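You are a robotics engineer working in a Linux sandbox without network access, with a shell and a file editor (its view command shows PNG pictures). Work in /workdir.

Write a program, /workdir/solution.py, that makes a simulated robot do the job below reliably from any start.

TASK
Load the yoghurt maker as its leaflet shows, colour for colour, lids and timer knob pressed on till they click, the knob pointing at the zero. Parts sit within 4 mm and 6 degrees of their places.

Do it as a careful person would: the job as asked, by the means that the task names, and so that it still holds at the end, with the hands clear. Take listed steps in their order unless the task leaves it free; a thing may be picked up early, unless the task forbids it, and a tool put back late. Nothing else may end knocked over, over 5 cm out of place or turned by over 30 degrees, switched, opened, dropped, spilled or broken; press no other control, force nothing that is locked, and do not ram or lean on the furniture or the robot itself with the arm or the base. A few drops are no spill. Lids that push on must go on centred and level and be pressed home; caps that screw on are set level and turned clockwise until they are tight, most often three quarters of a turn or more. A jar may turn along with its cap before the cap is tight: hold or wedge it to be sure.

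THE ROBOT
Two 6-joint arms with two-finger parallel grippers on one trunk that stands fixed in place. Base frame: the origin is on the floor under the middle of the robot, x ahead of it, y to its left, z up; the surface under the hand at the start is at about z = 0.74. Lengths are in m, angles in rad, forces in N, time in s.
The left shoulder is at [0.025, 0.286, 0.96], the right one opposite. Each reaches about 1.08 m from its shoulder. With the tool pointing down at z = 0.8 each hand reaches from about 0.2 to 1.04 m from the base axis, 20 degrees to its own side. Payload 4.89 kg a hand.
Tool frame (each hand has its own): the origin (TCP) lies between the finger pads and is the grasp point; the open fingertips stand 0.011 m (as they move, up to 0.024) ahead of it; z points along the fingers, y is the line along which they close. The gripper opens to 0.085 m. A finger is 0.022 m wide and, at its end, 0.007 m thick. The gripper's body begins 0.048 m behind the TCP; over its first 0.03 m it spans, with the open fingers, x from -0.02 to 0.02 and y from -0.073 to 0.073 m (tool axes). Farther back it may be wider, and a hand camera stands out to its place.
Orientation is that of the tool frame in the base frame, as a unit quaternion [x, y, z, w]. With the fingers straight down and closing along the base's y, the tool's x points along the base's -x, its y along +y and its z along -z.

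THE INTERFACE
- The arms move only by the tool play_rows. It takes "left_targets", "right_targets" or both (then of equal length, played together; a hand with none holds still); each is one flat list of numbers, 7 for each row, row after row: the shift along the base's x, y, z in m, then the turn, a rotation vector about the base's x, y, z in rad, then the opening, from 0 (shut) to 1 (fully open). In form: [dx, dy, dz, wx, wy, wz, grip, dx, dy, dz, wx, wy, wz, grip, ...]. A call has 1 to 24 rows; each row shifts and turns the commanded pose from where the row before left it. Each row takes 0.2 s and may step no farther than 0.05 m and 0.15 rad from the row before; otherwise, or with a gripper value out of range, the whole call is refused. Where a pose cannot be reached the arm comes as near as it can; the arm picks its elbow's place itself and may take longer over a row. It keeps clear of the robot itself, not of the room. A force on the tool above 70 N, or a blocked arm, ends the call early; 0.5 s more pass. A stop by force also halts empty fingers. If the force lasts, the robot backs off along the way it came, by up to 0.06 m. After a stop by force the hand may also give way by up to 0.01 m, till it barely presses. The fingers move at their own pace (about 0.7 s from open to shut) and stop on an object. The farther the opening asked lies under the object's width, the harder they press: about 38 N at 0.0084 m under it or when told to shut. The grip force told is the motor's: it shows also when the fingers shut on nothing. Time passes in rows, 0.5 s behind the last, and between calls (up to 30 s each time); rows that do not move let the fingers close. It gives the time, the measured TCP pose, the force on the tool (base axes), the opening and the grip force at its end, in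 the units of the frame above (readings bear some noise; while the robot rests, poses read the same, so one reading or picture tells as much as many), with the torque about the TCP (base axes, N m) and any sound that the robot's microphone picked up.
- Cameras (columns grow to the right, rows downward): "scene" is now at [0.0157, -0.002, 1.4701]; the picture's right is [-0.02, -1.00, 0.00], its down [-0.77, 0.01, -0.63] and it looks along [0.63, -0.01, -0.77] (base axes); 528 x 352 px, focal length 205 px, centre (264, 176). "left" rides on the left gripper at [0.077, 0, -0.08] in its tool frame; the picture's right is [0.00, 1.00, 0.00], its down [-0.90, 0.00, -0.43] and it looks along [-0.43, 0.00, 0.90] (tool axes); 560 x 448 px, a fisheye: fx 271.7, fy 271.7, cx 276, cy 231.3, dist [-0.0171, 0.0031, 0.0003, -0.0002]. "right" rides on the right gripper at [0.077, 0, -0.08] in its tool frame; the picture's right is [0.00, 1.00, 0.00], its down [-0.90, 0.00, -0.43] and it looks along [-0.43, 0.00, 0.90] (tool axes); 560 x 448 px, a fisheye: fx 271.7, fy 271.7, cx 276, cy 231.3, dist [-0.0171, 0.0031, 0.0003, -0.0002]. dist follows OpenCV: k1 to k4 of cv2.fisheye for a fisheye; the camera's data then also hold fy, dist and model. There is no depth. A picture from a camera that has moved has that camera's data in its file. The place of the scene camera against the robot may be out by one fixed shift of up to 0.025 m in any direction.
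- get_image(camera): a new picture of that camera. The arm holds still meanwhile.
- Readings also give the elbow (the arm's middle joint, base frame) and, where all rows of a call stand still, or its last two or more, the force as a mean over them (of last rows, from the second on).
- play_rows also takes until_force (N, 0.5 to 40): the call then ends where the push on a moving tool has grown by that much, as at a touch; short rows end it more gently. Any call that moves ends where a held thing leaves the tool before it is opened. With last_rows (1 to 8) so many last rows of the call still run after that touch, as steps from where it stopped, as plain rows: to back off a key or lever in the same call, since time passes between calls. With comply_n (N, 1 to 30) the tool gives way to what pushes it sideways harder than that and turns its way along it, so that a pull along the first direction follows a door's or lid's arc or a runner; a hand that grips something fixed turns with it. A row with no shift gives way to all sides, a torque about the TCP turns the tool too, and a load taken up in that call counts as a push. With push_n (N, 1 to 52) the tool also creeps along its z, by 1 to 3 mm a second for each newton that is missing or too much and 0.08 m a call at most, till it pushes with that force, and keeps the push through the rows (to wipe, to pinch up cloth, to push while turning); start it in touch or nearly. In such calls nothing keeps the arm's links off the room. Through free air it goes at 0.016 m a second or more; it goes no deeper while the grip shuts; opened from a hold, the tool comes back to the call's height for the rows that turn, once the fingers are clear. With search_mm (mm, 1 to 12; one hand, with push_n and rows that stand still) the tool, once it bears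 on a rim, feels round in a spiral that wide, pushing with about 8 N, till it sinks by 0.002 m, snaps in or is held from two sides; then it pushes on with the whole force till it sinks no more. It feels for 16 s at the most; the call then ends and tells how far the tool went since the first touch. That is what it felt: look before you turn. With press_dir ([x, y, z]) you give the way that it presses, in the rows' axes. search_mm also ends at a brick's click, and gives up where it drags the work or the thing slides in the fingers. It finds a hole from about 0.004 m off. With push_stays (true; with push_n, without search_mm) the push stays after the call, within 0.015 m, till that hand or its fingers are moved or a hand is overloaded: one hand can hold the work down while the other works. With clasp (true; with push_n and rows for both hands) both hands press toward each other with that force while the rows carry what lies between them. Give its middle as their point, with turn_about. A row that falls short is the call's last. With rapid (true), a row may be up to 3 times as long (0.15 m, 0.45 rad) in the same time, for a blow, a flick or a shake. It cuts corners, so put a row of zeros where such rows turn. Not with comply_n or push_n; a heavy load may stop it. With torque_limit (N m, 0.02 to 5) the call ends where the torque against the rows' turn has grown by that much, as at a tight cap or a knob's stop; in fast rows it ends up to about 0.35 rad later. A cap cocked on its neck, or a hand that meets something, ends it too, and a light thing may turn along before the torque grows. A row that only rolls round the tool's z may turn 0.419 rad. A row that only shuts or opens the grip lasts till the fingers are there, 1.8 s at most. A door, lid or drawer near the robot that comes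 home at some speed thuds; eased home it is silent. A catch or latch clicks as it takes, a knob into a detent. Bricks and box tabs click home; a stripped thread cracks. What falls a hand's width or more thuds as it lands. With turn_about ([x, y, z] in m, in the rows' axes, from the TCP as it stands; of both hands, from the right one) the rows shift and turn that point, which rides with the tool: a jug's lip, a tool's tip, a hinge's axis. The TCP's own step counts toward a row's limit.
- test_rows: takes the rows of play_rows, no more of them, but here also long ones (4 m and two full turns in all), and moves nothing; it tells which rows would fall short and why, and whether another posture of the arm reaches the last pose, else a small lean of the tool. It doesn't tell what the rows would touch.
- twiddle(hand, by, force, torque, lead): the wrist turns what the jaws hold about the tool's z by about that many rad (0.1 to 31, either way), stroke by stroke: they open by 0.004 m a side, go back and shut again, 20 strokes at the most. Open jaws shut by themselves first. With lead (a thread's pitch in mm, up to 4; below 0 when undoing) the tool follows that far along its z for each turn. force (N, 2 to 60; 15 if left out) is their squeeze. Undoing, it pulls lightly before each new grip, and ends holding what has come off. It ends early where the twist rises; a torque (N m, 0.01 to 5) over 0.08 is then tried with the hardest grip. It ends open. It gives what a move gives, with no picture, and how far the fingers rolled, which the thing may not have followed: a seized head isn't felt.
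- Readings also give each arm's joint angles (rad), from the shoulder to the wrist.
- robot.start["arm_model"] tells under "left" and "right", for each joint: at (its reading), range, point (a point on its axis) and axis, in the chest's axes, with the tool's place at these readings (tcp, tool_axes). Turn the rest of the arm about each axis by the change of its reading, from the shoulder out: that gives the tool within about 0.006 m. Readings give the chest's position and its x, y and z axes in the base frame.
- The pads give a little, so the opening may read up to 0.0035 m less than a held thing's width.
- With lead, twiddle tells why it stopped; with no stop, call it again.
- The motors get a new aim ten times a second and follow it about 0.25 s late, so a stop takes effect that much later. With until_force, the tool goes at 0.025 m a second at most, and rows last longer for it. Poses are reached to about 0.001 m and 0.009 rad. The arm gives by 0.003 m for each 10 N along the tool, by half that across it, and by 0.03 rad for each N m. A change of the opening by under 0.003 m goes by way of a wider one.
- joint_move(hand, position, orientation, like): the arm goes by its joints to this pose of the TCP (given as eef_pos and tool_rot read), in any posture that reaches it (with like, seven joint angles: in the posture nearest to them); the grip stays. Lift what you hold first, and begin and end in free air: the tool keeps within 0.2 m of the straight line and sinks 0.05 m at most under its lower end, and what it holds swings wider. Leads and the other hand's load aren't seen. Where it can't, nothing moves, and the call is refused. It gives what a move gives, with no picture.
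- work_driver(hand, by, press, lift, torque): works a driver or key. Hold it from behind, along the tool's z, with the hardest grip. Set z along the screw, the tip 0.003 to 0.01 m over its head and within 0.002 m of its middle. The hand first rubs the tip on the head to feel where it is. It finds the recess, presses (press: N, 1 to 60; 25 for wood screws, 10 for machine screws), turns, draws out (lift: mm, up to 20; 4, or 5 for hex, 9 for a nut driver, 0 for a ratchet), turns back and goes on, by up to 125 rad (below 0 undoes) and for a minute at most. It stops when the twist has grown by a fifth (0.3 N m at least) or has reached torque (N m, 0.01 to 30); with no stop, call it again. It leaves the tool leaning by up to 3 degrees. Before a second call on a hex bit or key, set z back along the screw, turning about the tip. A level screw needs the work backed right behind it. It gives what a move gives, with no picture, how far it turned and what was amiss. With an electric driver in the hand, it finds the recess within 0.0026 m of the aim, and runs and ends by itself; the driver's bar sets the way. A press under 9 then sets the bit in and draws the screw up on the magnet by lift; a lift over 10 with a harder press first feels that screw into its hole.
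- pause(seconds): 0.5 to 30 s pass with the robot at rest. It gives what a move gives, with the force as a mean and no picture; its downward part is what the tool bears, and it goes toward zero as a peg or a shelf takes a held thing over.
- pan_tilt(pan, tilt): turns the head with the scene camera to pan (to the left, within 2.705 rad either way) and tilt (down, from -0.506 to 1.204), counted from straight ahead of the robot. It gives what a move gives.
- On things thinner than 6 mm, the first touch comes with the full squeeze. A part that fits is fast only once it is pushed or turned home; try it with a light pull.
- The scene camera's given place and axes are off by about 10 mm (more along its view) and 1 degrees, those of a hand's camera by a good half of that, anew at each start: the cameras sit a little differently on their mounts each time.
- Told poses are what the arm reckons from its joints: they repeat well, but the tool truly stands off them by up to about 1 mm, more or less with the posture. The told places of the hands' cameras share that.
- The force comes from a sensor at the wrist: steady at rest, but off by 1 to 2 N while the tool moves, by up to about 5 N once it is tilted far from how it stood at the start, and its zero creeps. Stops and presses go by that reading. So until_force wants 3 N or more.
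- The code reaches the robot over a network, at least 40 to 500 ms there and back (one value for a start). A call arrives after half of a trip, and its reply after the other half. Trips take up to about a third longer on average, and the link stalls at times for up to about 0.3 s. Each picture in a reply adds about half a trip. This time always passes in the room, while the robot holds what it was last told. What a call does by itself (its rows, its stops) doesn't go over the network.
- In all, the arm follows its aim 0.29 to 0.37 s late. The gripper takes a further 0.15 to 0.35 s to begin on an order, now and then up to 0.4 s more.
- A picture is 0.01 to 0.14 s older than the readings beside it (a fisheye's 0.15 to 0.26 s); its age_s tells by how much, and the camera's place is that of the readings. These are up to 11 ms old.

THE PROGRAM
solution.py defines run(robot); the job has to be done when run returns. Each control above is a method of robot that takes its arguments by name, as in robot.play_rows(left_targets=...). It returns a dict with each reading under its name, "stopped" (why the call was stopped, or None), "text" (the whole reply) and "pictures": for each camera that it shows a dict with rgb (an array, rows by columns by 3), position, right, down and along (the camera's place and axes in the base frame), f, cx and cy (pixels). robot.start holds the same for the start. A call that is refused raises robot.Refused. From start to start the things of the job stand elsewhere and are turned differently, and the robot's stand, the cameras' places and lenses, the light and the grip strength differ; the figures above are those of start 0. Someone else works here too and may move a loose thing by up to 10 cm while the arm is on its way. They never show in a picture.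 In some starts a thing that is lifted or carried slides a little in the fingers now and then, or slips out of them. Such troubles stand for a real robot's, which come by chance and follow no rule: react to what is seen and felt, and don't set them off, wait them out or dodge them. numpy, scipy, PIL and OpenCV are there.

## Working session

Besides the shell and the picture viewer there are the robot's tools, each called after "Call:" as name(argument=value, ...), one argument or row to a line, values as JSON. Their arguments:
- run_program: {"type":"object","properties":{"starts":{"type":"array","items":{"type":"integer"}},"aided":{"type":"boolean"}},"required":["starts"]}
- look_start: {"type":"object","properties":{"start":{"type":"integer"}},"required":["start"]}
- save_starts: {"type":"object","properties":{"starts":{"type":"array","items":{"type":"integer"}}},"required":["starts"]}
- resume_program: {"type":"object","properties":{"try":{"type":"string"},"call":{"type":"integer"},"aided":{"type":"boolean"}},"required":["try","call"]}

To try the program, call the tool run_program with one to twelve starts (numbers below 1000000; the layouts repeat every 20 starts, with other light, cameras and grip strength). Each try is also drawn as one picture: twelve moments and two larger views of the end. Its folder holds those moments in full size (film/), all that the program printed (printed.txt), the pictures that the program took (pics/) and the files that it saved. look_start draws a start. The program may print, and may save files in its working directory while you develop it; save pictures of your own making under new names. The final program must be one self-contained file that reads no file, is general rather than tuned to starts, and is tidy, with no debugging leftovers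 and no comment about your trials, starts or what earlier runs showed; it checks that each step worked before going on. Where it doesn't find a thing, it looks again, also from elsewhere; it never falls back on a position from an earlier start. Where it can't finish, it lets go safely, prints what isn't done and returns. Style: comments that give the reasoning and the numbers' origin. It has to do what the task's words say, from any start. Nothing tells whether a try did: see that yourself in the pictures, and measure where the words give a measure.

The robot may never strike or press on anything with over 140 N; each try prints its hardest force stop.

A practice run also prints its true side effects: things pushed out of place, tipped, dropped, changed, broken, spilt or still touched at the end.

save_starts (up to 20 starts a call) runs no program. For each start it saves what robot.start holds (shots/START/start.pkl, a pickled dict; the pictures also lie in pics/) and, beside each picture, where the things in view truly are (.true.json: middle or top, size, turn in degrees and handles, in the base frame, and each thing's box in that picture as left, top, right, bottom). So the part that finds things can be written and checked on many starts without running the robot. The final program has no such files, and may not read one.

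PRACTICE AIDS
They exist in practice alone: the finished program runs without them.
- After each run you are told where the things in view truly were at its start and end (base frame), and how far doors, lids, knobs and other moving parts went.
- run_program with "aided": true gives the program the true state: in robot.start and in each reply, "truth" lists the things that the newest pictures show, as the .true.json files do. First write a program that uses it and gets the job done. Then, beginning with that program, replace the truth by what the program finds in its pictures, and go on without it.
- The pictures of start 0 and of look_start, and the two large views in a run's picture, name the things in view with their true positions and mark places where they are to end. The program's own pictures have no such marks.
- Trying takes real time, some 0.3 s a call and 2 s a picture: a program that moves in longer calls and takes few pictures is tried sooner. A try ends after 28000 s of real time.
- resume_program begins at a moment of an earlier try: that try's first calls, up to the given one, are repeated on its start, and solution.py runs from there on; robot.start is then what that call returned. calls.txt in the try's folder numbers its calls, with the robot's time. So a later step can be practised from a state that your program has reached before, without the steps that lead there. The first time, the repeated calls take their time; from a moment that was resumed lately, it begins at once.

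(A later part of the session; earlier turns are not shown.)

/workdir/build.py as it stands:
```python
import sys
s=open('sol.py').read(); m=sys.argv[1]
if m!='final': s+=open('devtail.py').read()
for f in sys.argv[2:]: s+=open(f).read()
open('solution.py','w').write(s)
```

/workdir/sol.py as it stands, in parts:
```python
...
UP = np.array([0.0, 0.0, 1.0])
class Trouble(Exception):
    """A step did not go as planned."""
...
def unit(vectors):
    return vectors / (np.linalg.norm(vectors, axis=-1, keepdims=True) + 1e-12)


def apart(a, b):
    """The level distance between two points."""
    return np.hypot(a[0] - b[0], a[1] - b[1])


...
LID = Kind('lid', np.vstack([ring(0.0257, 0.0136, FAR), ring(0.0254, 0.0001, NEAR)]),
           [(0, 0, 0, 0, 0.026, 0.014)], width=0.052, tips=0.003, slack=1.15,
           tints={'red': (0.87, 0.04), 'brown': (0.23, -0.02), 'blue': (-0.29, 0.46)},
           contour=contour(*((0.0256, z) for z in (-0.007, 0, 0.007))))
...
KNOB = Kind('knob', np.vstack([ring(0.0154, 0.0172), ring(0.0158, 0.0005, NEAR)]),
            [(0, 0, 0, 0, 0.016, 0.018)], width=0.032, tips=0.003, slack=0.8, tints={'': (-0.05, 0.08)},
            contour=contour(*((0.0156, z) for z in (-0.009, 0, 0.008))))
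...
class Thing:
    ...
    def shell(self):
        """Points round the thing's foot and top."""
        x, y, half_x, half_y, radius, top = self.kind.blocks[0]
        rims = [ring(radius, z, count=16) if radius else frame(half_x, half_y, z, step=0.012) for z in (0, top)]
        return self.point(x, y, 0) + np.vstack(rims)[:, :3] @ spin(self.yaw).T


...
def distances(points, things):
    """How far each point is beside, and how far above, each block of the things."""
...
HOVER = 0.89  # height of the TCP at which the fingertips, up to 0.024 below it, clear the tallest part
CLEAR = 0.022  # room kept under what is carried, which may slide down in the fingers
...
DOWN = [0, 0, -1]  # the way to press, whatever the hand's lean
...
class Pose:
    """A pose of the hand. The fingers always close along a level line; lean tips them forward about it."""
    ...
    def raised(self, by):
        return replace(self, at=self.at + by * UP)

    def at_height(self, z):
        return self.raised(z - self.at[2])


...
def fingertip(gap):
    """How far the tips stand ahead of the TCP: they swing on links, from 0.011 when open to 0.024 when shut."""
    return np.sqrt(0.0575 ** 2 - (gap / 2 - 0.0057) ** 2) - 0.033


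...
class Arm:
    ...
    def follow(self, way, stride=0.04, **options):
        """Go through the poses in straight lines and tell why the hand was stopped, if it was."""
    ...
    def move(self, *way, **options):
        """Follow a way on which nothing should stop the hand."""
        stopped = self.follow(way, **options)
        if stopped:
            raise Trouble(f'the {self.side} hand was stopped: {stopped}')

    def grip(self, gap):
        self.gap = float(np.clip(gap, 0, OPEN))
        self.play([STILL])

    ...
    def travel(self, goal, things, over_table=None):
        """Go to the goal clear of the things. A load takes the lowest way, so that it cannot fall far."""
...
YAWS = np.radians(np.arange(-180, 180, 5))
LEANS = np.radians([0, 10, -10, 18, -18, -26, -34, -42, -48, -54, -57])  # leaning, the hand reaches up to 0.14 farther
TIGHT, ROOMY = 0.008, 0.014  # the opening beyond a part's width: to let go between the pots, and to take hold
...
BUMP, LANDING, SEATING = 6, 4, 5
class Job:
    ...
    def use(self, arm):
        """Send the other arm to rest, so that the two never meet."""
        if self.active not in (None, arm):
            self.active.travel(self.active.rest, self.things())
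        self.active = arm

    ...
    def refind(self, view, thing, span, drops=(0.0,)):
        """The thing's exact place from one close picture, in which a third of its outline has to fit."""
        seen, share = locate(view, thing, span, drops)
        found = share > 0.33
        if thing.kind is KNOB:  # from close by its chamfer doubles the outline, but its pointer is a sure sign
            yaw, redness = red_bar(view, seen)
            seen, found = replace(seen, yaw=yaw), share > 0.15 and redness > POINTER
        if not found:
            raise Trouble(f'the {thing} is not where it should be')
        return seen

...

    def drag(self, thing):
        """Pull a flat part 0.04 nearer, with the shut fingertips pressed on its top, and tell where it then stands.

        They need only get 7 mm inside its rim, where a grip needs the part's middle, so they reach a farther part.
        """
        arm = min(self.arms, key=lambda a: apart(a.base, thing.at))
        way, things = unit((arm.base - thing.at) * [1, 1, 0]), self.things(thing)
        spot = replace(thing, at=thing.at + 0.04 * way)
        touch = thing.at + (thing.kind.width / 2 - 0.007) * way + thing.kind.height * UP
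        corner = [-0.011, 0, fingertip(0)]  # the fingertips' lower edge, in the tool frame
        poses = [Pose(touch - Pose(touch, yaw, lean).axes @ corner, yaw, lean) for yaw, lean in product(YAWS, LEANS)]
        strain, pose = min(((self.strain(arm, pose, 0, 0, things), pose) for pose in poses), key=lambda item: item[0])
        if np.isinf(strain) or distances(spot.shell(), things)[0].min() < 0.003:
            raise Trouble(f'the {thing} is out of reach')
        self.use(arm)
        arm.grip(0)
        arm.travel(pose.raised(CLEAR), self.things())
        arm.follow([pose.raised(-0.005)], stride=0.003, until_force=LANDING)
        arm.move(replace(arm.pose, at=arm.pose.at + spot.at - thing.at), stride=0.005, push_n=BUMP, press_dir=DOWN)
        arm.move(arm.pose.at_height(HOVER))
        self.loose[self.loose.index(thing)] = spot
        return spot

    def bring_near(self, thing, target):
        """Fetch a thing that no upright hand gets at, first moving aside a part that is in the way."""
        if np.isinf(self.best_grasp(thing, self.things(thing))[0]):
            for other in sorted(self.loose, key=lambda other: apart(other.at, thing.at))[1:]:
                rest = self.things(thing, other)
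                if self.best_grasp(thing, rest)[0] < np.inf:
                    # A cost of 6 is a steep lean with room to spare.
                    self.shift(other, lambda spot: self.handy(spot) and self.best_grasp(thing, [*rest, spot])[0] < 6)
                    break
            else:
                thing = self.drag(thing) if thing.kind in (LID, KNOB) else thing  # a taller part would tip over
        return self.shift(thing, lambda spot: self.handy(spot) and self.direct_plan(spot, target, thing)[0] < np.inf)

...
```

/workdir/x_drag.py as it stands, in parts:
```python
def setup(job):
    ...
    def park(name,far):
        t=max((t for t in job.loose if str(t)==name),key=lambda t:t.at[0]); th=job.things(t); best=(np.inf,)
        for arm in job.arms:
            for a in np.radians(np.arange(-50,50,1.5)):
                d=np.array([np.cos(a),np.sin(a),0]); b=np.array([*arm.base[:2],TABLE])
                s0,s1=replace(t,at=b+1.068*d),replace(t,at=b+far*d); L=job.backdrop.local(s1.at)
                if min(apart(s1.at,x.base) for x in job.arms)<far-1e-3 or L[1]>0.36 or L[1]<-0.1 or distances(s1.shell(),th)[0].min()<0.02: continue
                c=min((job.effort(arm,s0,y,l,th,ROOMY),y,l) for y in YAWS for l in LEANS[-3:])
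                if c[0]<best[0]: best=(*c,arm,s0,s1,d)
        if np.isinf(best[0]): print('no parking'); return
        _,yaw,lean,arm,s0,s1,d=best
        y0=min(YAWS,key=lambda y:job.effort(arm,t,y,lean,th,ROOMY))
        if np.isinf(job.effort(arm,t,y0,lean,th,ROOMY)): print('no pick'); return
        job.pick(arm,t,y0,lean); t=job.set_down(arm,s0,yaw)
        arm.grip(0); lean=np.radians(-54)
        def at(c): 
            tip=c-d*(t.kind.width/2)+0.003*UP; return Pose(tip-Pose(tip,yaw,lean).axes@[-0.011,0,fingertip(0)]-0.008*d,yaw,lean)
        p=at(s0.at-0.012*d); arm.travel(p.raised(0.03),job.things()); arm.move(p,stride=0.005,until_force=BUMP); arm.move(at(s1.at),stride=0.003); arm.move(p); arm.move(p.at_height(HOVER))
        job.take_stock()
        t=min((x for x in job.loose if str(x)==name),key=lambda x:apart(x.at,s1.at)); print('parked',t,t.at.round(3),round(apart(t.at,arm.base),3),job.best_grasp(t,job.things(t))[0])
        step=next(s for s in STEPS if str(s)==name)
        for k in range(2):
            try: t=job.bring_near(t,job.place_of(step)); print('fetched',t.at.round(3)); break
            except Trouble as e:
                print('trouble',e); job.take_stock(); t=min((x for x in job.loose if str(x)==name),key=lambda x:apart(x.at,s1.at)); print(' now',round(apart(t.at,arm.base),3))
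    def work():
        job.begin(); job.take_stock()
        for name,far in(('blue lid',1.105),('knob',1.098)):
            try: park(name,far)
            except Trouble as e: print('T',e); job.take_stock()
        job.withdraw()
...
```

View /workdir/v/l.png

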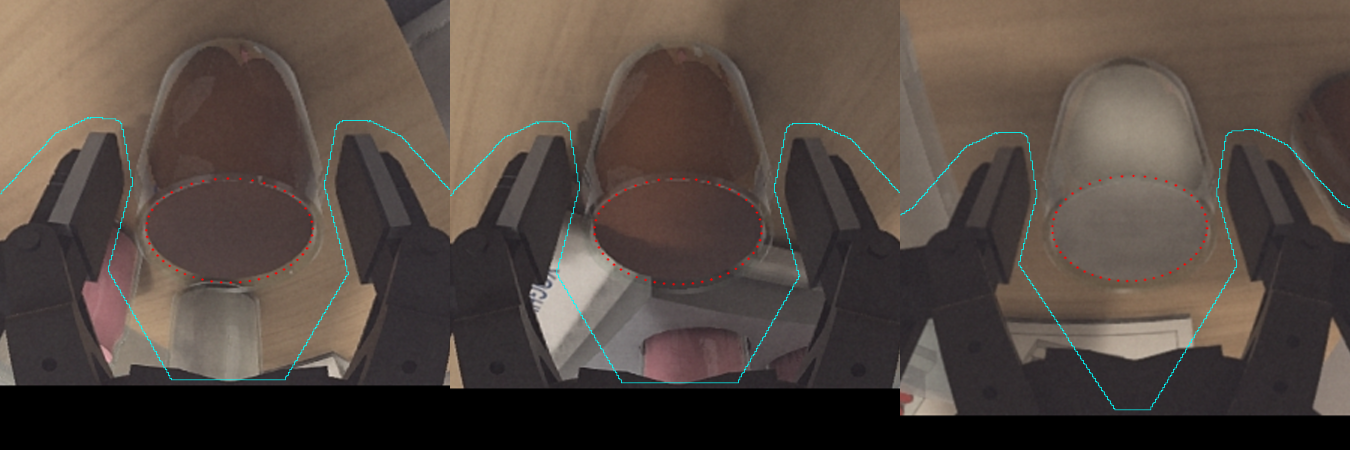

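```bash
cd /workdir; python3 - <<'E'
s=open('sol.py').read()
s=s.replace("in which a third of its outline has to fit","in which a good quarter of its outline has to fit").replace("found = share > 0.33","found = share > 0.27")
old=s[s.index("    def drag(self, thing):"):s.index("    def bring_near(self, thing, target):")]
new='''    def drag(self, lid):
        """Pull a lid 0.04 nearer, with the shut fingertips pressed on its top, and tell where it then stands.

        They bear 9 mm inside its rim, two thirds of its height, so that it slides rather than tips. A grip has to
        get to its middle, so this reaches a lid that stands 17 mm farther out.
        """
        arm = min(self.arms, key=lambda a: apart(a.base, lid.at))
        way, things = unit((arm.base - lid.at) * [1, 1, 0]), self.things(lid)
        spot, touch = replace(lid, at=lid.at + 0.04 * way), lid.at + 0.017 * way + LID.height * UP
        corner = [-0.011, 0, fingertip(0)]  # the fingertips' lower edge, in the tool frame
        poses = [Pose(touch - Pose(touch, yaw, lean).axes @ corner, yaw, lean) for yaw, lean in product(YAWS, LEANS)]
        strain, pose = min(((self.strain(arm, pose, 0, 0, things), pose) for pose in poses), key=lambda item: item[0])
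        if np.isinf(strain) or distances(spot.shell(), things)[0].min() < 0.003:
            raise Trouble(f'the {lid} is out of reach')
        self.use(arm)
        arm.grip(0)
        arm.travel(pose.raised(CLEAR), self.things())
        arm.follow([pose.raised(-0.005)], stride=0.003, until_force=LANDING)
        arm.move(replace(arm.pose, at=arm.pose.at + spot.at - lid.at), stride=0.005, push_n=LANDING, press_dir=DOWN)
        arm.move(arm.pose.at_height(HOVER))
        self.loose[self.loose.index(lid)] = spot
        return spot

'''
s=s.replace(old,new)
s=s.replace("self.drag(thing) if thing.kind in (LID, KNOB) else thing  # a taller part would tip over","self.drag(thing) if thing.kind is LID else thing  # the taller parts would tip over")
s=s.replace("-42, -48, -54, -57])  # leaning, the hand reaches up to 0.14 farther","-42, -48, -54, -57])  # leaning adds up to 0.14 of reach")
open('sol.py','w').write(s)
s=open('x_drag.py').read()
s=s.replace("(('blue lid',1.105),('knob',1.098))","(('blue lid',1.094),)").replace("LEANS[-3:]","LEANS[-4:-1]")
open('x_drag.py','w').write(s)
E
awk 'length>120{print FILENAME": "FNR}' sol.py; python3 build.py log x_drag.py
```

```text
(no output)
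```

Call:
run_program(
  starts=[161,163],
  aided=true,
)

```text
start 161: the program ran to its end; ended at 381 s after 172 calls; force stops 0; side effects: none; picture: runs/040_start161/film.png
truly, at the start (base frame, m): pink yoghurt pot middle [0.395, 0.238, 0.773], turned -44.0 degrees; brown yoghurt pot middle [0.424, 0.088, 0.773], turned 152.0 degrees; white yoghurt pot middle [0.527, 0.312, 0.773], turned 157.0 degrees; pink yoghurt pot middle [0.665, 0.344, 0.773], turned -42.0 degrees; brown yoghurt pot middle [0.566, 0.236, 0.773], turned 120.0 degrees; white yoghurt pot middle [0.478, 0.185, 0.773], turned 38.0 degrees; clear hood middle [0.794, 0.202, 0.79], turned -50.0 degrees; red pot lid middle [0.846, -0.016, 0.747], turned -144.0 degrees; brown pot lid middle [0.906, -0.087, 0.747], turned -35.0 degrees; blue pot lid middle [0.72, -0.195, 0.747], turned -148.0 degrees; red pot lid middle [0.86, -0.177, 0.747], turned 119.0 degrees; brown pot lid middle [0.792, -0.089, 0.747], turned 134.0 degrees; blue pot lid middle [1.041, -0.067, 0.747], turned -162.0 degrees; timer knob middle [0.903, 0.075, 0.749], turned 22.0 degrees; yoghurt maker middle [0.636, 0.042, 0.761], turned -45.0 degrees
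truly, at the end (base frame, m): pink yoghurt pot middle [0.395, 0.238, 0.773], turned -44.0 degrees; brown yoghurt pot middle [0.424, 0.088, 0.773], turned 152.0 degrees; white yoghurt pot middle [0.527, 0.312, 0.773], turned 157.0 degrees; pink yoghurt pot middle [0.665, 0.344, 0.773], turned -42.0 degrees; brown yoghurt pot middle [0.566, 0.236, 0.773], turned 120.0 degrees; white yoghurt pot middle [0.478, 0.185, 0.773], turned 38.0 degrees; clear hood middle [0.794, 0.202, 0.79], turned -50.0 degrees; red pot lid middle [0.846, -0.016, 0.747], turned -144.0 degrees; brown pot lid middle [0.906, -0.087, 0.747], turned -35.0 degrees; blue pot lid middle [0.72, -0.195, 0.747], turned -148.0 degrees; red pot lid middle [0.86, -0.177, 0.747], turned 119.0 degrees; brown pot lid middle [0.792, -0.089, 0.747], turned 134.0 degrees; blue pot lid middle [0.794, -0.218, 0.747], turned -167.0 degrees; timer knob middle [0.903, 0.075, 0.749], turned 22.0 degrees
truly, parts that move: pizza box lid flap turns from 90 (shut) to 0 (open) degrees: 0 at the start, 0 to 0.1 on the way, 0.1 at the end; pizza box left lid wing turns from 90 (shut) to 0 (open) degrees: 0 at the start, 0 to 0 on the way, 0 at the end; pizza box right lid wing turns from 90 (shut) to 0 (open) degrees: 0 at the start, -0.2 to 0 on the way, -0.1 at the end; pizza box lid turns from 90 (shut) to 0 (open) degrees: 0 at the start, -0.1 to 0 on the way, -0.1 at the end
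parked blue lid [ 1.126 -0.169  0.74 ] 1.095 inf
fetched [ 0.794 -0.219  0.74 ]
done 0 calls 172 pics 35 fails 0 wall 165 cpu 23

start 163: the program ran to its end; ended at 387 s after 173 calls; force stops 0; side effects: none; picture: runs/040_start163/film.png
truly, at the start (base frame, m): pink yoghurt pot middle [0.349, 0.163, 0.773], turned 154.0 degrees; brown yoghurt pot middle [0.4, 0.086, 0.773], turned -89.0 degrees; white yoghurt pot middle [0.476, 0.257, 0.773], turned 140.0 degrees; pink yoghurt pot middle [0.54, 0.329, 0.773], turned -120.0 degrees; brown yoghurt pot middle [0.611, 0.256, 0.773], turned -28.0 degrees; white yoghurt pot middle [0.508, 0.154, 0.773], turned 138.0 degrees; clear hood middle [0.769, 0.156, 0.79], turned 142.0 degrees; red pot lid middle [0.848, -0.012, 0.747], turned -52.0 degrees; brown pot lid middle [0.842, -0.202, 0.747], turned -164.0 degrees; blue pot lid middle [0.633, -0.201, 0.747], turned 138.0 degrees; red pot lid middle [0.789, -0.278, 0.747], turned -126.0 degrees; brown pot lid middle [0.695, -0.16, 0.747], turned 130.0 degrees; blue pot lid middle [0.879, -0.106, 0.747], turned -107.0 degrees; timer knob middle [0.915, 0.029, 0.749], turned 69.0 degrees; yoghurt maker middle [0.6, 0.006, 0.761], turned -45.0 degrees; yoghurt maker leaflet middle [0.914, 0.31, 0.873], turned -44.0 degrees
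truly, at the end (base frame, m): pink yoghurt pot middle [0.349, 0.163, 0.773], turned 154.0 degrees; brown yoghurt pot middle [0.4, 0.086, 0.773], turned -89.0 degrees; white yoghurt pot middle [0.476, 0.257, 0.773], turned 140.0 degrees; pink yoghurt pot middle [0.54, 0.329, 0.773], turned -120.0 degrees; brown yoghurt pot middle [0.611, 0.256, 0.773], turned -28.0 degrees; white yoghurt pot middle [0.508, 0.154, 0.773], turned 138.0 degrees; clear hood middle [0.769, 0.156, 0.79], turned 142.0 degrees; red pot lid middle [0.848, -0.012, 0.747], turned -52.0 degrees; brown pot lid middle [0.842, -0.202, 0.747], turned -164.0 degrees; blue pot lid middle [0.633, -0.201, 0.747], turned 138.0 degrees; red pot lid middle [0.789, -0.278, 0.747], turned -126.0 degrees; brown pot lid middle [0.695, -0.16, 0.747], turned 130.0 degrees; blue pot lid middle [0.853, -0.104, 0.747], turned 171.0 degrees; timer knob middle [0.915, 0.029, 0.749], turned 69.0 degrees
truly, parts that move: pizza box lid flap turns from 90 (shut) to 0 (open) degrees: 0 at the start, 0 to 0 on the way, 0 at the end; pizza box left lid wing turns from 90 (shut) to 0 (open) degrees: 0 at the start, 0 to 0 on the way, 0 at the end; pizza box right lid wing turns from 90 (shut) to 0 (open) degrees: 0 at the start, 0 to 0 on the way, 0 at the end
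parked blue lid [ 1.074 -0.01   0.74 ] 1.094 inf
fetched [ 0.854 -0.104  0.74 ]
done 0 calls 173 pics 35 fails 0 wall 160 cpu 23
```

```bash
cd /workdir; for s in 161 163; do grep -A3 " drag/" runs/040_start$s/trace.txt | cut -c1-230 | tail -9; echo; done; grep "travel/drag" runs/040_start161/trace.txt | tail -1 | cut -c1-200
```

```text
151 t=334 r drag/bring_near/park rows=11 [('until_force', 4)] pos=[1.0957, -0.1795, 0.7792] F=[1.9, -1.1, 1.7] gap=0.0 14.6 q=[0.  0.3 2.8 1.2 2.9] stopped in row 11 (right hand): the force on the tool changed by as much as was as
152 t=337 r drag/bring_near/park rows=9 [('push_n', 4), ('press_dir', [0, 0, -1])] pos=[1.0564, -0.1885, 0.7792] F=[3.2, -0.9, 4.3] gap=0.0 13.9 q=[0.  0.7 3.1 1.2 2.9]  
153 t=338 r drag/bring_near/park rows=4 [] pos=[1.056, -0.1881, 0.8884] F=[1.5, -0.9, -0.1] gap=0.0 19.6 q=[0.  0.8 3.  1.2 2.9]  
154 t=341 r grip/pick/shift rows=1 [] pos=[1.056, -0.1882, 0.8882] F=[1.3, -0.8, 0.0] gap=0.066 0.1 q=[0.  0.8 3.  1.2 2.9]  
156 t=344 r travel/pick/shift rows=5 [] pos=[1.0779, -0.1827, 0.8896] F=[0.7, -0.6, 0.3] gap=0.066 0.1 q=[0.  0.5 2.6 1.3 2.9]  
   # refind blue lid prior-true [ 1.9 -5.5 -2. ] est-true [-0.5 -0.2 -2. ] tilt 4 share 1.00

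152 t=340 r drag/bring_near/park rows=11 [('until_force', 4)] pos=[1.0487, -0.0236, 0.7784] F=[1.4, 1.9, 2.5] gap=0.0 24.9 q=[0.2 0.3 2.8 1.3 2.9] stopped in row 11 (right hand): the force on the tool changed by as much as was ask
153 t=342 r drag/bring_near/park rows=9 [('push_n', 4), ('press_dir', [0, 0, -1])] pos=[1.0121, -0.0387, 0.777] F=[2.1, 2.0, 1.8] gap=0.0 28.8 q=[0.2 0.7 3.  1.3 2.9]  
154 t=344 r drag/bring_near/park rows=4 [] pos=[1.0123, -0.0389, 0.8882] F=[1.9, 1.4, 1.3] gap=0.0 28.1 q=[0.2 0.8 2.9 1.3 2.9]  
155 t=347 r grip/pick/shift rows=1 [] pos=[1.0123, -0.0389, 0.8881] F=[2.2, 1.3, 1.5] gap=0.066 0.0 q=[0.2 0.8 2.9 1.3 2.9]  
157 t=349 r travel/pick/shift rows=5 [] pos=[1.0291, -0.0316, 0.89] F=[1.3, 1.5, 1.1] gap=0.066 0.0 q=[0.2 0.5 2.6 1.3 2.8]  
   # refind blue lid prior-true [-20.6  -8.3   0. ] est-true [0.5 0.5 0. ] tilt 0 share 0.27

150 t=331 r travel/drag/bring_near rows=23 [] pos=[1.0953, -0.1795, 0.7998] F=[1.6, -1.2, 0.4] gap=0.0 18.9 q=[0.  0.3 2.8 1.2 2.9]  
```

```bash
cd /workdir; cp sol.py sol_v6.py; python3 build.py final; python3 -m pyflakes solution.py 2>&1 | head; (python3 t26.py 0 > o1.txt 2>&1 & python3 t26.py 1 > o2.txt 2>&1; wait); cat o1.txt o2.txt | tr '\n' ';'
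```

```text
python3.13: No module named pyflakes
0 1 [-34];2 2 [10, 10];4 2 [-26, -34];6 2 [18, 18];8 2 [18, -10];10 1 [18];12 1 [-26];14 2 [-10, 10];16 3 [18, -48, -42];18 0 [];[-42, 0];1 3 [10, -42, -10];3 1 [18];5 0 [];7 4 [18, -26, -42];9 2 [-26, -48];11 4 [-10, 10, -42, -34];13 1 [10];15 1 [10];17 1 [-26];19 2 [-34, -26];[-42, 0];
```

Call:
run_program(
  starts=[210,211,212,213,214,215,216,217,218,219],
)

```text
start 210: the program ran to its end; ended at 791 s after 417 calls; force stops 0; side effects: none; picture: runs/041_start210/film.png
truly, at the start (base frame, m): pink yoghurt pot middle [0.327, 0.206, 0.773], turned 178.0 degrees; brown yoghurt pot middle [0.432, 0.151, 0.773], turned 120.0 degrees; white yoghurt pot middle [0.628, 0.373, 0.773], turned -18.0 degrees; pink yoghurt pot middle [0.586, 0.305, 0.773], turned 135.0 degrees; brown yoghurt pot middle [0.49, 0.355, 0.773], turned -161.0 degrees; white yoghurt pot middle [0.404, 0.252, 0.773], turned 30.0 degrees; clear hood middle [0.759, 0.237, 0.79], turned 133.0 degrees; red pot lid middle [0.804, 0.048, 0.747], turned 47.0 degrees; brown pot lid middle [0.817, -0.197, 0.747], turned 28.0 degrees; blue pot lid middle [0.641, -0.163, 0.747], turned 39.0 degrees; red pot lid middle [0.775, -0.12, 0.747], turned -35.0 degrees; brown pot lid middle [0.705, -0.063, 0.747], turned 131.0 degrees; blue pot lid middle [0.953, 0.099, 0.747], turned -31.0 degrees; timer knob middle [0.869, 0.086, 0.749], turned 112.0 degrees; yoghurt maker middle [0.6, 0.077, 0.761], turned -45.0 degrees; yoghurt maker leaflet middle [0.915, 0.392, 0.873], turned -45.0 degrees
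truly, at the end (base frame, m): pink yoghurt pot middle [0.594, 0.173, 0.793], turned -57.0 degrees; brown yoghurt pot middle [0.593, 0.071, 0.793], turned 51.0 degrees; white yoghurt pot middle [0.644, 0.021, 0.793], turned -106.0 degrees; pink yoghurt pot middle [0.543, 0.122, 0.793], turned -50.0 degrees; brown yoghurt pot middle [0.644, 0.122, 0.793], turned -174.0 degrees; white yoghurt pot middle [0.695, 0.071, 0.793], turned 16.0 degrees; clear hood middle [0.619, 0.096, 0.81], turned 135.0 degrees; red pot lid middle [0.594, 0.173, 0.823], turned -173.0 degrees; brown pot lid middle [0.593, 0.071, 0.823], turned -66.0 degrees; blue pot lid middle [0.695, 0.071, 0.823], turned 54.0 degrees; red pot lid middle [0.543, 0.122, 0.823], turned 141.0 degrees; brown pot lid middle [0.644, 0.122, 0.823], turned 156.0 degrees; blue pot lid middle [0.644, 0.021, 0.823], turned -105.0 degrees; timer knob middle [0.578, -0.023, 0.78], turned -44.0 degrees
truly, parts that move: pizza box lid flap turns from 90 (shut) to 0 (open) degrees: 0 at the start, 0 to 0 on the way, 0 at the end; pizza box left lid wing turns from 90 (shut) to 0 (open) degrees: 0 at the start, 0 to 0 on the way, 0 at the end; pizza box lid turns from 90 (shut) to 0 (open) degrees: 0 at the start, 0 to 0 on the way, 0 at the end
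Trouble on the way to putting in the knob: the left hand was stopped: stopped in row 17 (left hand): the held thing left the tool; the commanded pose is now the measured one.
The yoghurt maker is loaded.

start 211: the program ran to its end; ended at 885 s after 456 calls; force stops 0; side effects: none; picture: runs/041_start211/film.png
truly, at the start (base frame, m): pink yoghurt pot middle [0.586, 0.202, 0.773], turned -42.0 degrees; brown yoghurt pot middle [0.405, 0.16, 0.773], turned 179.0 degrees; white yoghurt pot middle [0.505, 0.227, 0.773], turned -155.0 degrees; pink yoghurt pot middle [0.476, 0.087, 0.773], turned 125.0 degrees; brown yoghurt pot middle [0.542, 0.309, 0.773], turned -114.0 degrees; white yoghurt pot middle [0.657, 0.324, 0.773], turned -5.0 degrees; clear hood middle [0.806, 0.203, 0.79], turned 128.0 degrees; red pot lid middle [0.901, 0.044, 0.747], turned -169.0 degrees; brown pot lid middle [0.927, -0.157, 0.747], turned 125.0 degrees; blue pot lid middle [0.744, -0.189, 0.747], turned 30.0 degrees; red pot lid middle [0.877, -0.227, 0.747], turned -152.0 degrees; brown pot lid middle [0.876, -0.071, 0.747], turned -87.0 degrees; blue pot lid middle [1.05, -0.105, 0.747], turned 43.0 degrees; timer knob middle [0.995, 0.003, 0.749], turned 58.0 degrees; yoghurt maker middle [0.671, 0.006, 0.761], turned -45.0 degrees
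truly, at the end (base frame, m): pink yoghurt pot middle [0.614, 0.051, 0.793], turned 108.0 degrees; brown yoghurt pot middle [0.716, 0.05, 0.793], turned -166.0 degrees; white yoghurt pot middle [0.715, -0.051, 0.793], turned 70.0 degrees; pink yoghurt pot middle [0.665, 0.102, 0.793], turned -100.0 degrees; brown yoghurt pot middle [0.664, 0.0, 0.793], turned 105.0 degrees; white yoghurt pot middle [0.767, 0.0, 0.793], turned -20.0 degrees; clear hood middle [0.69, 0.025, 0.81], turned 135.0 degrees; red pot lid middle [0.614, 0.051, 0.823], turned -4.0 degrees; brown pot lid middle [0.664, 0.0, 0.823], turned 30.0 degrees; blue pot lid middle [0.767, 0.0, 0.823], turned 1.0 degrees; red pot lid middle [0.665, 0.102, 0.823], turned -47.0 degrees; brown pot lid middle [0.716, 0.05, 0.823], turned -102.0 degrees; blue pot lid middle [0.715, -0.051, 0.823], turned -53.0 degrees; timer knob middle [0.648, -0.094, 0.78], turned -45.0 degrees
truly, parts that move: pizza box lid flap turns from 90 (shut) to 0 (open) degrees: 0 at the start, 0 to 0 on the way, 0 at the end; pizza box left lid wing turns from 90 (shut) to 0 (open) degrees: 0 at the start, 0 to 0 on the way, 0 at the end; pizza box lid turns from 90 (shut) to 0 (open) degrees: 0 at the start, 0 to 0 on the way, 0 at the end; pizza box right lid wing turns from 90 (shut) to 0 (open) degrees: 0 at the start, 0 to 0 on the way, 0 at the end
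Trouble on the way to putting in the blue lid: the blue lid is not where it should be.
The yoghurt maker is loaded.

start 212: the program ran to its end; ended at 686 s after 367 calls; force stops 0; side effects: none; picture: runs/041_start212/film.png
truly, at the start (base frame, m): pink yoghurt pot middle [0.271, 0.03, 0.773], turned -4.0 degrees; brown yoghurt pot middle [0.369, 0.006, 0.773], turned -170.0 degrees; white yoghurt pot middle [0.426, 0.178, 0.773], turned 132.0 degrees; pink yoghurt pot middle [0.53, 0.191, 0.773], turned -135.0 degrees; brown yoghurt pot middle [0.47, 0.229, 0.773], turned -47.0 degrees; white yoghurt pot middle [0.483, 0.083, 0.773], turned -20.0 degrees; clear hood middle [0.731, 0.117, 0.79], turned 139.0 degrees; red pot lid middle [0.781, -0.125, 0.747], turned 139.0 degrees; brown pot lid middle [0.798, -0.249, 0.747], turned 89.0 degrees; blue pot lid middle [0.679, -0.293, 0.747], turned -85.0 degrees; red pot lid middle [0.775, -0.378, 0.747], turned 175.0 degrees; brown pot lid middle [0.71, -0.199, 0.747], turned 30.0 degrees; blue pot lid middle [0.848, -0.029, 0.747], turned 102.0 degrees; timer knob middle [0.944, 0.018, 0.749], turned 47.0 degrees; yoghurt maker leaflet middle [0.837, 0.311, 0.873], turned -47.0 degrees; yoghurt maker middle [0.6, -0.064, 0.761], turned -45.0 degrees
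truly, at the end (base frame, m): pink yoghurt pot middle [0.543, -0.019, 0.793], turned 131.0 degrees; brown yoghurt pot middle [0.645, -0.02, 0.793], turned -135.0 degrees; white yoghurt pot middle [0.645, -0.121, 0.793], turned -4.0 degrees; pink yoghurt pot middle [0.594, 0.031, 0.793], turned -15.0 degrees; brown yoghurt pot middle [0.594, -0.07, 0.793], turned 174.0 degrees; white yoghurt pot middle [0.695, -0.071, 0.793], turned -15.0 degrees; clear hood middle [0.62, -0.046, 0.81], turned 135.0 degrees; red pot lid middle [0.543, -0.019, 0.823], turned 34.0 degrees; brown pot lid middle [0.645, -0.02, 0.823], turned 83.0 degrees; blue pot lid middle [0.695, -0.071, 0.823], turned -105.0 degrees; red pot lid middle [0.594, 0.031, 0.823], turned -70.0 degrees; brown pot lid middle [0.594, -0.07, 0.823], turned -50.0 degrees; blue pot lid middle [0.645, -0.121, 0.823], turned 23.0 degrees; timer knob middle [0.578, -0.165, 0.78], turned -45.0 degrees
truly, parts that move: pizza box lid flap turns from 90 (shut) to 0 (open) degrees: 0 at the start, 0 to 0 on the way, 0 at the end; pizza box left lid wing turns from 90 (shut) to 0 (open) degrees: 0 at the start, 0 to 0 on the way, 0 at the end; pizza box right lid wing turns from 90 (shut) to 0 (open) degrees: 0 at the start, 0 to 0 on the way, 0 at the end; pizza box lid turns from 90 (shut) to 0 (open) degrees: 0 at the start, 0 to 0 on the way, 0 at the end
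The yoghurt maker is loaded.

start 213: the program ran to its end; ended at 760 s after 375 calls; force stops 0; side effects: none; picture: runs/041_start213/film.png
truly, at the start (base frame, m): pink yoghurt pot middle [0.35, 0.065, 0.773], turned 92.0 degrees; brown yoghurt pot middle [0.413, 0.006, 0.773], turned -116.0 degrees; white yoghurt pot middle [0.584, 0.304, 0.773], turned 104.0 degrees; pink yoghurt pot middle [0.567, 0.163, 0.773], turned -40.0 degrees; brown yoghurt pot middle [0.653, 0.244, 0.773], turned -80.0 degrees; white yoghurt pot middle [0.457, 0.094, 0.773], turned 79.0 degrees; clear hood middle [0.764, 0.1, 0.79], turned 135.0 degrees; red pot lid middle [0.822, -0.122, 0.747], turned 134.0 degrees; brown pot lid middle [0.859, -0.262, 0.747], turned 166.0 degrees; blue pot lid middle [0.682, -0.262, 0.747], turned 144.0 degrees; red pot lid middle [0.75, -0.339, 0.747], turned 71.0 degrees; brown pot lid middle [0.755, -0.194, 0.747], turned -114.0 degrees; blue pot lid middle [0.935, -0.115, 0.747], turned -85.0 degrees; timer knob middle [0.862, -0.07, 0.749], turned -120.0 degrees; yoghurt maker middle [0.6, -0.064, 0.761], turned -45.0 degrees
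truly, at the end (base frame, m): pink yoghurt pot middle [0.594, 0.031, 0.793], turned -124.0 degrees; brown yoghurt pot middle [0.646, -0.019, 0.793], turned -86.0 degrees; white yoghurt pot middle [0.646, -0.122, 0.793], turned -31.0 degrees; pink yoghurt pot middle [0.543, -0.019, 0.793], turned 115.0 degrees; brown yoghurt pot middle [0.594, -0.07, 0.793], turned -166.0 degrees; white yoghurt pot middle [0.696, -0.07, 0.793], turned 84.0 degrees; clear hood middle [0.619, -0.045, 0.81], turned 135.0 degrees; red pot lid middle [0.543, -0.019, 0.823], turned -56.0 degrees; brown pot lid middle [0.646, -0.019, 0.823], turned 166.0 degrees; blue pot lid middle [0.696, -0.07, 0.823], turned 124.0 degrees; red pot lid middle [0.594, 0.031, 0.823], turned -173.0 degrees; brown pot lid middle [0.594, -0.07, 0.823], turned 146.0 degrees; blue pot lid middle [0.646, -0.122, 0.823], turned 177.0 degrees; timer knob middle [0.578, -0.165, 0.78], turned -45.0 degrees
truly, parts that move: pizza box lid flap turns from 90 (shut) to 0 (open) degrees: 0 at the start, 0 to 0 on the way, 0 at the end; pizza box left lid wing turns from 90 (shut) to 0 (open) degrees: 0 at the start, 0 to 0 on the way, 0 at the end; pizza box right lid wing turns from 90 (shut) to 0 (open) degrees: 0 at the start, 0 to 0 on the way, 0 at the end; pizza box lid turns from 90 (shut) to 0 (open) degrees: 0 at the start, 0 to 0 on the way, 0 at the end
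The yoghurt maker is loaded.

start 214: the program ran to its end; ended at 780 s after 434 calls; force stops 0; side effects: none; picture: runs/041_start214/film.png
truly, at the start (base frame, m): pink yoghurt pot middle [0.304, 0.13, 0.773], turned -126.0 degrees; brown yoghurt pot middle [0.362, 0.062, 0.773], turned 48.0 degrees; white yoghurt pot middle [0.472, 0.261, 0.773], turned -66.0 degrees; pink yoghurt pot middle [0.622, 0.243, 0.773], turned 153.0 degrees; brown yoghurt pot middle [0.546, 0.343, 0.773], turned 147.0 degrees; white yoghurt pot middle [0.441, 0.132, 0.773], turned -32.0 degrees; clear hood middle [0.77, 0.155, 0.79], turned 134.0 degrees; red pot lid middle [0.827, -0.076, 0.747], turned -99.0 degrees; brown pot lid middle [0.9, -0.175, 0.747], turned -154.0 degrees; blue pot lid middle [0.673, -0.287, 0.747], turned 24.0 degrees; red pot lid middle [0.731, -0.113, 0.747], turned -39.0 degrees; brown pot lid middle [0.744, -0.216, 0.747], turned 144.0 degrees; blue pot lid middle [0.918, 0.062, 0.747], turned 156.0 degrees; timer knob middle [0.875, -0.01, 0.749], turned -161.0 degrees; yoghurt maker middle [0.6, 0.006, 0.761], turned -45.0 degrees; yoghurt maker leaflet middle [0.915, 0.322, 0.873], turned -45.0 degrees
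truly, at the end (base frame, m): pink yoghurt pot middle [0.594, 0.101, 0.793], turned -104.0 degrees; brown yoghurt pot middle [0.645, 0.05, 0.793], turned -2.0 degrees; white yoghurt pot middle [0.696, 0.0, 0.793], turned -138.0 degrees; pink yoghurt pot middle [0.543, 0.05, 0.793], turned -2.0 degrees; brown yoghurt pot middle [0.594, 0.0, 0.793], turned 53.0 degrees; white yoghurt pot middle [0.645, -0.051, 0.793], turned -102.0 degrees; clear hood middle [0.62, 0.026, 0.81], turned 135.0 degrees; red pot lid middle [0.594, 0.101, 0.823], turned -5.0 degrees; brown pot lid middle [0.594, 0.0, 0.823], turned 111.0 degrees; blue pot lid middle [0.696, 0.0, 0.823], turned 4.0 degrees; red pot lid middle [0.543, 0.05, 0.823], turned 142.0 degrees; brown pot lid middle [0.645, 0.05, 0.823], turned 139.0 degrees; blue pot lid middle [0.645, -0.051, 0.823], turned 121.0 degrees; timer knob middle [0.578, -0.094, 0.78], turned -44.0 degrees
truly, parts that move: pizza box lid flap turns from 90 (shut) to 0 (open) degrees: 0 at the start, 0 to 0 on the way, 0 at the end; pizza box left lid wing turns from 90 (shut) to 0 (open) degrees: 0 at the start, 0 to 0 on the way, 0 at the end; pizza box right lid wing turns from 90 (shut) to 0 (open) degrees: 0 at the start, 0 to 0 on the way, 0 at the end; pizza box lid turns from 90 (shut) to 0 (open) degrees: 0 at the start, 0 to 0 on the way, 0 at the end
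Trouble on the way to putting in the pink pot: the pink pot is not where it should be.
The yoghurt maker is loaded.

start 215: the program ran to its end; ended at 645 s after 368 calls; force stops 0; side effects: none; picture: runs/041_start215/film.png
truly, at the start (base frame, m): pink yoghurt pot middle [0.382, 0.257, 0.773], turned 89.0 degrees; brown yoghurt pot middle [0.382, 0.12, 0.773], turned 46.0 degrees; white yoghurt pot middle [0.43, 0.18, 0.773], turned 0.0 degrees; pink yoghurt pot middle [0.497, 0.233, 0.773], turned 59.0 degrees; brown yoghurt pot middle [0.293, 0.176, 0.773], turned 127.0 degrees; white yoghurt pot middle [0.468, 0.341, 0.773], turned 41.0 degrees; clear hood middle [0.72, 0.192, 0.79], turned 134.0 degrees; red pot lid middle [0.79, 0.002, 0.747], turned 64.0 degrees; brown pot lid middle [0.781, -0.163, 0.747], turned -48.0 degrees; blue pot lid middle [0.631, -0.17, 0.747], turned 65.0 degrees; red pot lid middle [0.693, -0.237, 0.747], turned -170.0 degrees; brown pot lid middle [0.722, -0.068, 0.747], turned 149.0 degrees; blue pot lid middle [0.828, -0.094, 0.747], turned -114.0 degrees; timer knob middle [0.887, 0.013, 0.749], turned -8.0 degrees; yoghurt maker middle [0.565, 0.042, 0.761], turned -45.0 degrees; yoghurt maker leaflet middle [0.81, 0.403, 0.873], turned -46.0 degrees
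truly, at the end (base frame, m): pink yoghurt pot middle [0.559, 0.137, 0.793], turned -156.0 degrees; brown yoghurt pot middle [0.559, 0.035, 0.793], turned -49.0 degrees; white yoghurt pot middle [0.61, -0.015, 0.793], turned -75.0 degrees; pink yoghurt pot middle [0.507, 0.086, 0.793], turned -111.0 degrees; brown yoghurt pot middle [0.61, 0.086, 0.793], turned 147.0 degrees; white yoghurt pot middle [0.66, 0.035, 0.793], turned 11.0 degrees; clear hood middle [0.584, 0.06, 0.81], turned 135.0 degrees; red pot lid middle [0.559, 0.137, 0.823], turned -153.0 degrees; brown pot lid middle [0.559, 0.035, 0.823], turned -148.0 degrees; blue pot lid middle [0.66, 0.035, 0.823], turned 80.0 degrees; red pot lid middle [0.507, 0.086, 0.823], turned 4.0 degrees; brown pot lid middle [0.61, 0.086, 0.823], turned 174.0 degrees; blue pot lid middle [0.61, -0.015, 0.823], turned 141.0 degrees; timer knob middle [0.542, -0.059, 0.78], turned -45.0 degrees
truly, parts that move: pizza box lid flap turns from 90 (shut) to 0 (open) degrees: 0 at the start, 0 to 0 on the way, 0 at the end; pizza box left lid wing turns from 90 (shut) to 0 (open) degrees: 0 at the start, 0 to 0 on the way, 0 at the end; pizza box right lid wing turns from 90 (shut) to 0 (open) degrees: 0 at the start, 0 to 0 on the way, 0 at the end; pizza box lid turns from 90 (shut) to 0 (open) degrees: 0 at the start, 0 to 0 on the way, 0 at the end
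The yoghurt maker is loaded.

start 216: the program ran to its end; ended at 748 s after 407 calls; force stops 0; side effects: none; picture: runs/041_start216/film.png
truly, at the start (base frame, m): pink yoghurt pot middle [0.553, 0.141, 0.773], turned 171.0 degrees; brown yoghurt pot middle [0.481, -0.06, 0.773], turned 133.0 degrees; white yoghurt pot middle [0.738, 0.181, 0.773], turned -82.0 degrees; pink yoghurt pot middle [0.447, 0.046, 0.773], turned 104.0 degrees; brown yoghurt pot middle [0.647, 0.218, 0.773], turned 85.0 degrees; white yoghurt pot middle [0.621, 0.091, 0.773], turned -129.0 degrees; clear hood middle [0.86, 0.06, 0.79], turned 131.0 degrees; red pot lid middle [0.989, -0.182, 0.747], turned 29.0 degrees; brown pot lid middle [0.907, -0.308, 0.747], turned -36.0 degrees; blue pot lid middle [0.751, -0.33, 0.747], turned -33.0 degrees; red pot lid middle [0.838, -0.377, 0.747], turned 153.0 degrees; brown pot lid middle [0.859, -0.245, 0.747], turned 149.0 degrees; blue pot lid middle [1.092, -0.201, 0.747], turned 97.0 degrees; yoghurt maker middle [0.706, -0.1, 0.761], turned -45.0 degrees
truly, at the end (base frame, m): pink yoghurt pot middle [0.649, -0.056, 0.793], turned -144.0 degrees; brown yoghurt pot middle [0.7, -0.106, 0.793], turned 18.0 degrees; white yoghurt pot middle [0.751, -0.157, 0.793], turned -147.0 degrees; pink yoghurt pot middle [0.7, -0.004, 0.793], turned -116.0 degrees; brown yoghurt pot middle [0.752, -0.054, 0.793], turned 85.0 degrees; white yoghurt pot middle [0.802, -0.106, 0.793], turned -164.0 degrees; clear hood middle [0.725, -0.081, 0.81], turned 135.0 degrees; red pot lid middle [0.649, -0.056, 0.823], turned -149.0 degrees; brown pot lid middle [0.752, -0.054, 0.823], turned -32.0 degrees; blue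 pot lid middle [0.802, -0.106, 0.823], turned -48.0 degrees; red pot lid middle [0.7, -0.004, 0.823], turned -92.0 degrees; brown pot lid middle [0.7, -0.106, 0.823], turned 55.0 degrees; blue pot lid middle [0.751, -0.157, 0.823], turned 2.0 degrees; timer knob middle [0.684, -0.2, 0.78], turned -45.0 degrees
truly, parts that move: pizza box lid flap turns from 90 (shut) to 0 (open) degrees: 0 at the start, 0 to 0 on the way, 0 at the end; pizza box left lid wing turns from 90 (shut) to 0 (open) degrees: 0 at the start, 0 to 0 on the way, 0 at the end; pizza box lid turns from 90 (shut) to 0 (open) degrees: 0 at the start, 0 to 0 on the way, 0 at the end; pizza box right lid wing turns from 90 (shut) to 0 (open) degrees: 0 at the start, 0 to 0 on the way, 0 at the end
The yoghurt maker is loaded.

start 217: the program ran to its end; ended at 742 s after 363 calls; force stops 0; side effects: none; picture: runs/041_start217/film.png
truly, at the start (base frame, m): pink yoghurt pot middle [0.397, 0.096, 0.773], turned 136.0 degrees; brown yoghurt pot middle [0.39, -0.009, 0.773], turned 144.0 degrees; white yoghurt pot middle [0.533, 0.127, 0.773], turned -42.0 degrees; pink yoghurt pot middle [0.444, 0.152, 0.773], turned 143.0 degrees; brown yoghurt pot middle [0.615, 0.198, 0.773], turned -109.0 degrees; white yoghurt pot middle [0.479, 0.07, 0.773], turned 124.0 degrees; clear hood middle [0.769, 0.102, 0.79], turned 133.0 degrees; red pot lid middle [0.832, -0.178, 0.747], turned 127.0 degrees; brown pot lid middle [0.854, -0.27, 0.747], turned 171.0 degrees; blue pot lid middle [0.651, -0.276, 0.747], turned 100.0 degrees; red pot lid middle [0.703, -0.335, 0.747], turned 137.0 degrees; brown pot lid middle [0.718, -0.204, 0.747], turned -81.0 degrees; blue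 pot lid middle [0.88, -0.08, 0.747], turned 104.0 degrees; timer knob middle [0.944, 0.005, 0.749], turned -69.0 degrees; yoghurt maker leaflet middle [0.868, 0.291, 0.873], turned -44.0 degrees; yoghurt maker middle [0.6, -0.064, 0.761], turned -45.0 degrees
truly, at the end (base frame, m): pink yoghurt pot middle [0.594, 0.031, 0.793], turned -124.0 degrees; brown yoghurt pot middle [0.645, -0.02, 0.793], turned 180.0 degrees; white yoghurt pot middle [0.696, -0.071, 0.793], turned -61.0 degrees; pink yoghurt pot middle [0.543, -0.02, 0.793], turned -87.0 degrees; brown yoghurt pot middle [0.593, -0.07, 0.793], turned 177.0 degrees; white yoghurt pot middle [0.645, -0.121, 0.793], turned 25.0 degrees; clear hood middle [0.62, -0.045, 0.81], turned 135.0 degrees; red pot lid middle [0.543, -0.02, 0.823], turned -64.0 degrees; brown pot lid middle [0.645, -0.02, 0.823], turned 170.0 degrees; blue pot lid middle [0.696, -0.071, 0.823], turned 80.0 degrees; red pot lid middle [0.594, 0.031, 0.823], turned -108.0 degrees; brown pot lid middle [0.593, -0.07, 0.823], turned -176.0 degrees; blue pot lid middle [0.645, -0.121, 0.823], turned -1.0 degrees; timer knob middle [0.578, -0.165, 0.78], turned -45.0 degrees
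truly, parts that move: pizza box lid flap turns from 90 (shut) to 0 (open) degrees: 0 at the start, 0 to 0 on the way, 0 at the end; pizza box left lid wing turns from 90 (shut) to 0 (open) degrees: 0 at the start, 0 to 0 on the way, 0 at the end; pizza box right lid wing turns from 90 (shut) to 0 (open) degrees: 0 at the start, 0 to 0 on the way, 0 at the end; pizza box lid turns from 90 (shut) to 0 (open) degrees: 0 at the start, 0 to 0 on the way, 0 at the end
The yoghurt maker is loaded.

start 218: the program ran to its end; ended at 707 s after 353 calls; force stops 0; side effects: none; picture: runs/041_start218/film.png
truly, at the start (base frame, m): pink yoghurt pot middle [0.379, 0.312, 0.773], turned -30.0 degrees; brown yoghurt pot middle [0.389, 0.216, 0.773], turned 102.0 degrees; white yoghurt pot middle [0.676, 0.215, 0.773], turned 143.0 degrees; pink yoghurt pot middle [0.523, 0.313, 0.773], turned -37.0 degrees; brown yoghurt pot middle [0.688, 0.306, 0.773], turned 82.0 degrees; white yoghurt pot middle [0.486, 0.227, 0.773], turned 69.0 degrees; clear hood middle [0.7, 0.02, 0.79], turned 89.0 degrees; red pot lid middle [0.583, -0.159, 0.747], turned 86.0 degrees; brown pot lid middle [0.521, -0.247, 0.747], turned 132.0 degrees; blue pot lid middle [0.421, -0.16, 0.747], turned -149.0 degrees; red pot lid middle [0.431, -0.283, 0.747], turned 145.0 degrees; brown pot lid middle [0.499, -0.146, 0.747], turned -1.0 degrees; blue pot lid middle [0.725, -0.271, 0.747], turned -61.0 degrees; timer knob middle [0.658, -0.202, 0.749], turned -176.0 degrees; pizza box lid flap middle [0.516, -0.392, 0.741], turned to 0.0 degrees (shut 90.0, open 0.0); pizza box right lid wing middle [0.624, -0.502, 0.741], turned to 0.0 degrees (shut 90.0, open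 0.0)
truly, at the end (base frame, m): pink yoghurt pot middle [0.471, 0.102, 0.793], turned 105.0 degrees; brown yoghurt pot middle [0.543, 0.029, 0.793], turned 61.0 degrees; white yoghurt pot middle [0.542, -0.043, 0.793], turned 83.0 degrees; pink yoghurt pot middle [0.542, 0.102, 0.793], turned 23.0 degrees; brown yoghurt pot middle [0.471, 0.03, 0.793], turned -52.0 degrees; white yoghurt pot middle [0.47, -0.041, 0.793], turned -56.0 degrees; clear hood middle [0.507, 0.03, 0.81], turned 90.0 degrees; red pot lid middle [0.471, 0.102, 0.823], turned -145.0 degrees; brown pot lid middle [0.543, 0.029, 0.823], turned 132.0 degrees; blue pot lid middle [0.542, -0.043, 0.823], turned -174.0 degrees; red pot lid middle [0.542, 0.102, 0.823], turned -100.0 degrees; brown pot lid middle [0.471, 0.03, 0.823], turned 167.0 degrees; blue pot lid middle [0.47, -0.041, 0.823], turned 165.0 degrees; timer knob middle [0.392, -0.025, 0.78], turned -90.0 degrees; pizza box left lid wing middle [0.408, -0.502, 0.741], turned to 0.0 degrees (shut 90.0, open 0.0); pizza box left back ear middle [0.398, -0.624, 0.741], turned to 0.0 degrees (shut 90.0, open 0.0)
truly, parts that move: pizza box lid flap turns from 90 (shut) to 0 (open) degrees: 0 at the start, 0 to 0 on the way, 0 at the end; pizza box right lid wing turns from 90 (shut) to 0 (open) degrees: 0 at the start, 0 to 0 on the way, 0 at the end; pizza box left lid wing turns from 90 (shut) to 0 (open) degrees: 0 at the start, 0 to 0 on the way, 0 at the end; pizza box left back ear turns from 90 (shut) to 0 (open) degrees: 0 at the start, 0 to 0 on the way, 0 at the end; pizza box lid turns from 90 (shut) to 0 (open) degrees: 0 at the start, 0 to 0 on the way, 0 at the end
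The yoghurt maker is loaded.

start 219: the program ran to its end; ended at 822 s after 440 calls; force stops 0; side effects: none; picture: runs/041_start219/film.png
truly, at the start (base frame, m): pink yoghurt pot middle [0.424, 0.054, 0.773], turned 142.0 degrees; brown yoghurt pot middle [0.533, 0.04, 0.773], turned 103.0 degrees; white yoghurt pot middle [0.509, 0.15, 0.773], turned 154.0 degrees; pink yoghurt pot middle [0.559, 0.219, 0.773], turned 82.0 degrees; brown yoghurt pot middle [0.64, 0.273, 0.773], turned -61.0 degrees; white yoghurt pot middle [0.616, 0.146, 0.773], turned 150.0 degrees; clear hood middle [0.807, 0.104, 0.79], turned 137.0 degrees; red pot lid middle [0.869, -0.124, 0.747], turned 151.0 degrees; brown pot lid middle [0.945, -0.267, 0.747], turned 84.0 degrees; blue pot lid middle [0.756, -0.268, 0.747], turned 2.0 degrees; red pot lid middle [0.844, -0.32, 0.747], turned -76.0 degrees; brown pot lid middle [0.824, -0.203, 0.747], turned 129.0 degrees; blue pot lid middle [1.013, -0.094, 0.747], turned -127.0 degrees; timer knob middle [0.961, -0.036, 0.749], turned -105.0 degrees; yoghurt maker middle [0.671, -0.064, 0.761], turned -45.0 degrees
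truly, at the end (base frame, m): pink yoghurt pot middle [0.665, 0.031, 0.793], turned -78.0 degrees; brown yoghurt pot middle [0.716, -0.02, 0.793], turned 123.0 degrees; white yoghurt pot middle [0.716, -0.122, 0.793], turned 79.0 degrees; pink yoghurt pot middle [0.613, -0.02, 0.793], turned -134.0 degrees; brown yoghurt pot middle [0.665, -0.071, 0.793], turned -151.0 degrees; white yoghurt pot middle [0.766, -0.071, 0.793], turned 146.0 degrees; clear hood middle [0.689, -0.046, 0.81], turned 135.0 degrees; red pot lid middle [0.613, -0.02, 0.823], turned -38.0 degrees; brown pot lid middle [0.665, -0.071, 0.823], turned -6.0 degrees; blue pot lid middle [0.766, -0.071, 0.823], turned -18.0 degrees; red pot lid middle [0.665, 0.031, 0.823], turned 40.0 degrees; brown pot lid middle [0.716, -0.02, 0.823], turned 129.0 degrees; blue pot lid middle [0.716, -0.122, 0.823], turned 138.0 degrees; timer knob middle [0.648, -0.165, 0.78], turned -46.0 degrees
truly, parts that move: pizza box lid flap turns from 90 (shut) to 0 (open) degrees: 0 at the start, 0 to 0 on the way, 0 at the end; pizza box left lid wing turns from 90 (shut) to 0 (open) degrees: 0 at the start, 0 to 0 on the way, 0 at the end; pizza box lid turns from 90 (shut) to 0 (open) degrees: 0 at the start, 0 to 0 on the way, 0 at the end; pizza box right lid wing turns from 90 (shut) to 0 (open) degrees: 0 at the start, 0 to 0 on the way, 0 at the end
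Trouble on the way to putting in the brown lid: the brown lid is not where it should be.
The yoghurt maker is loaded.
```

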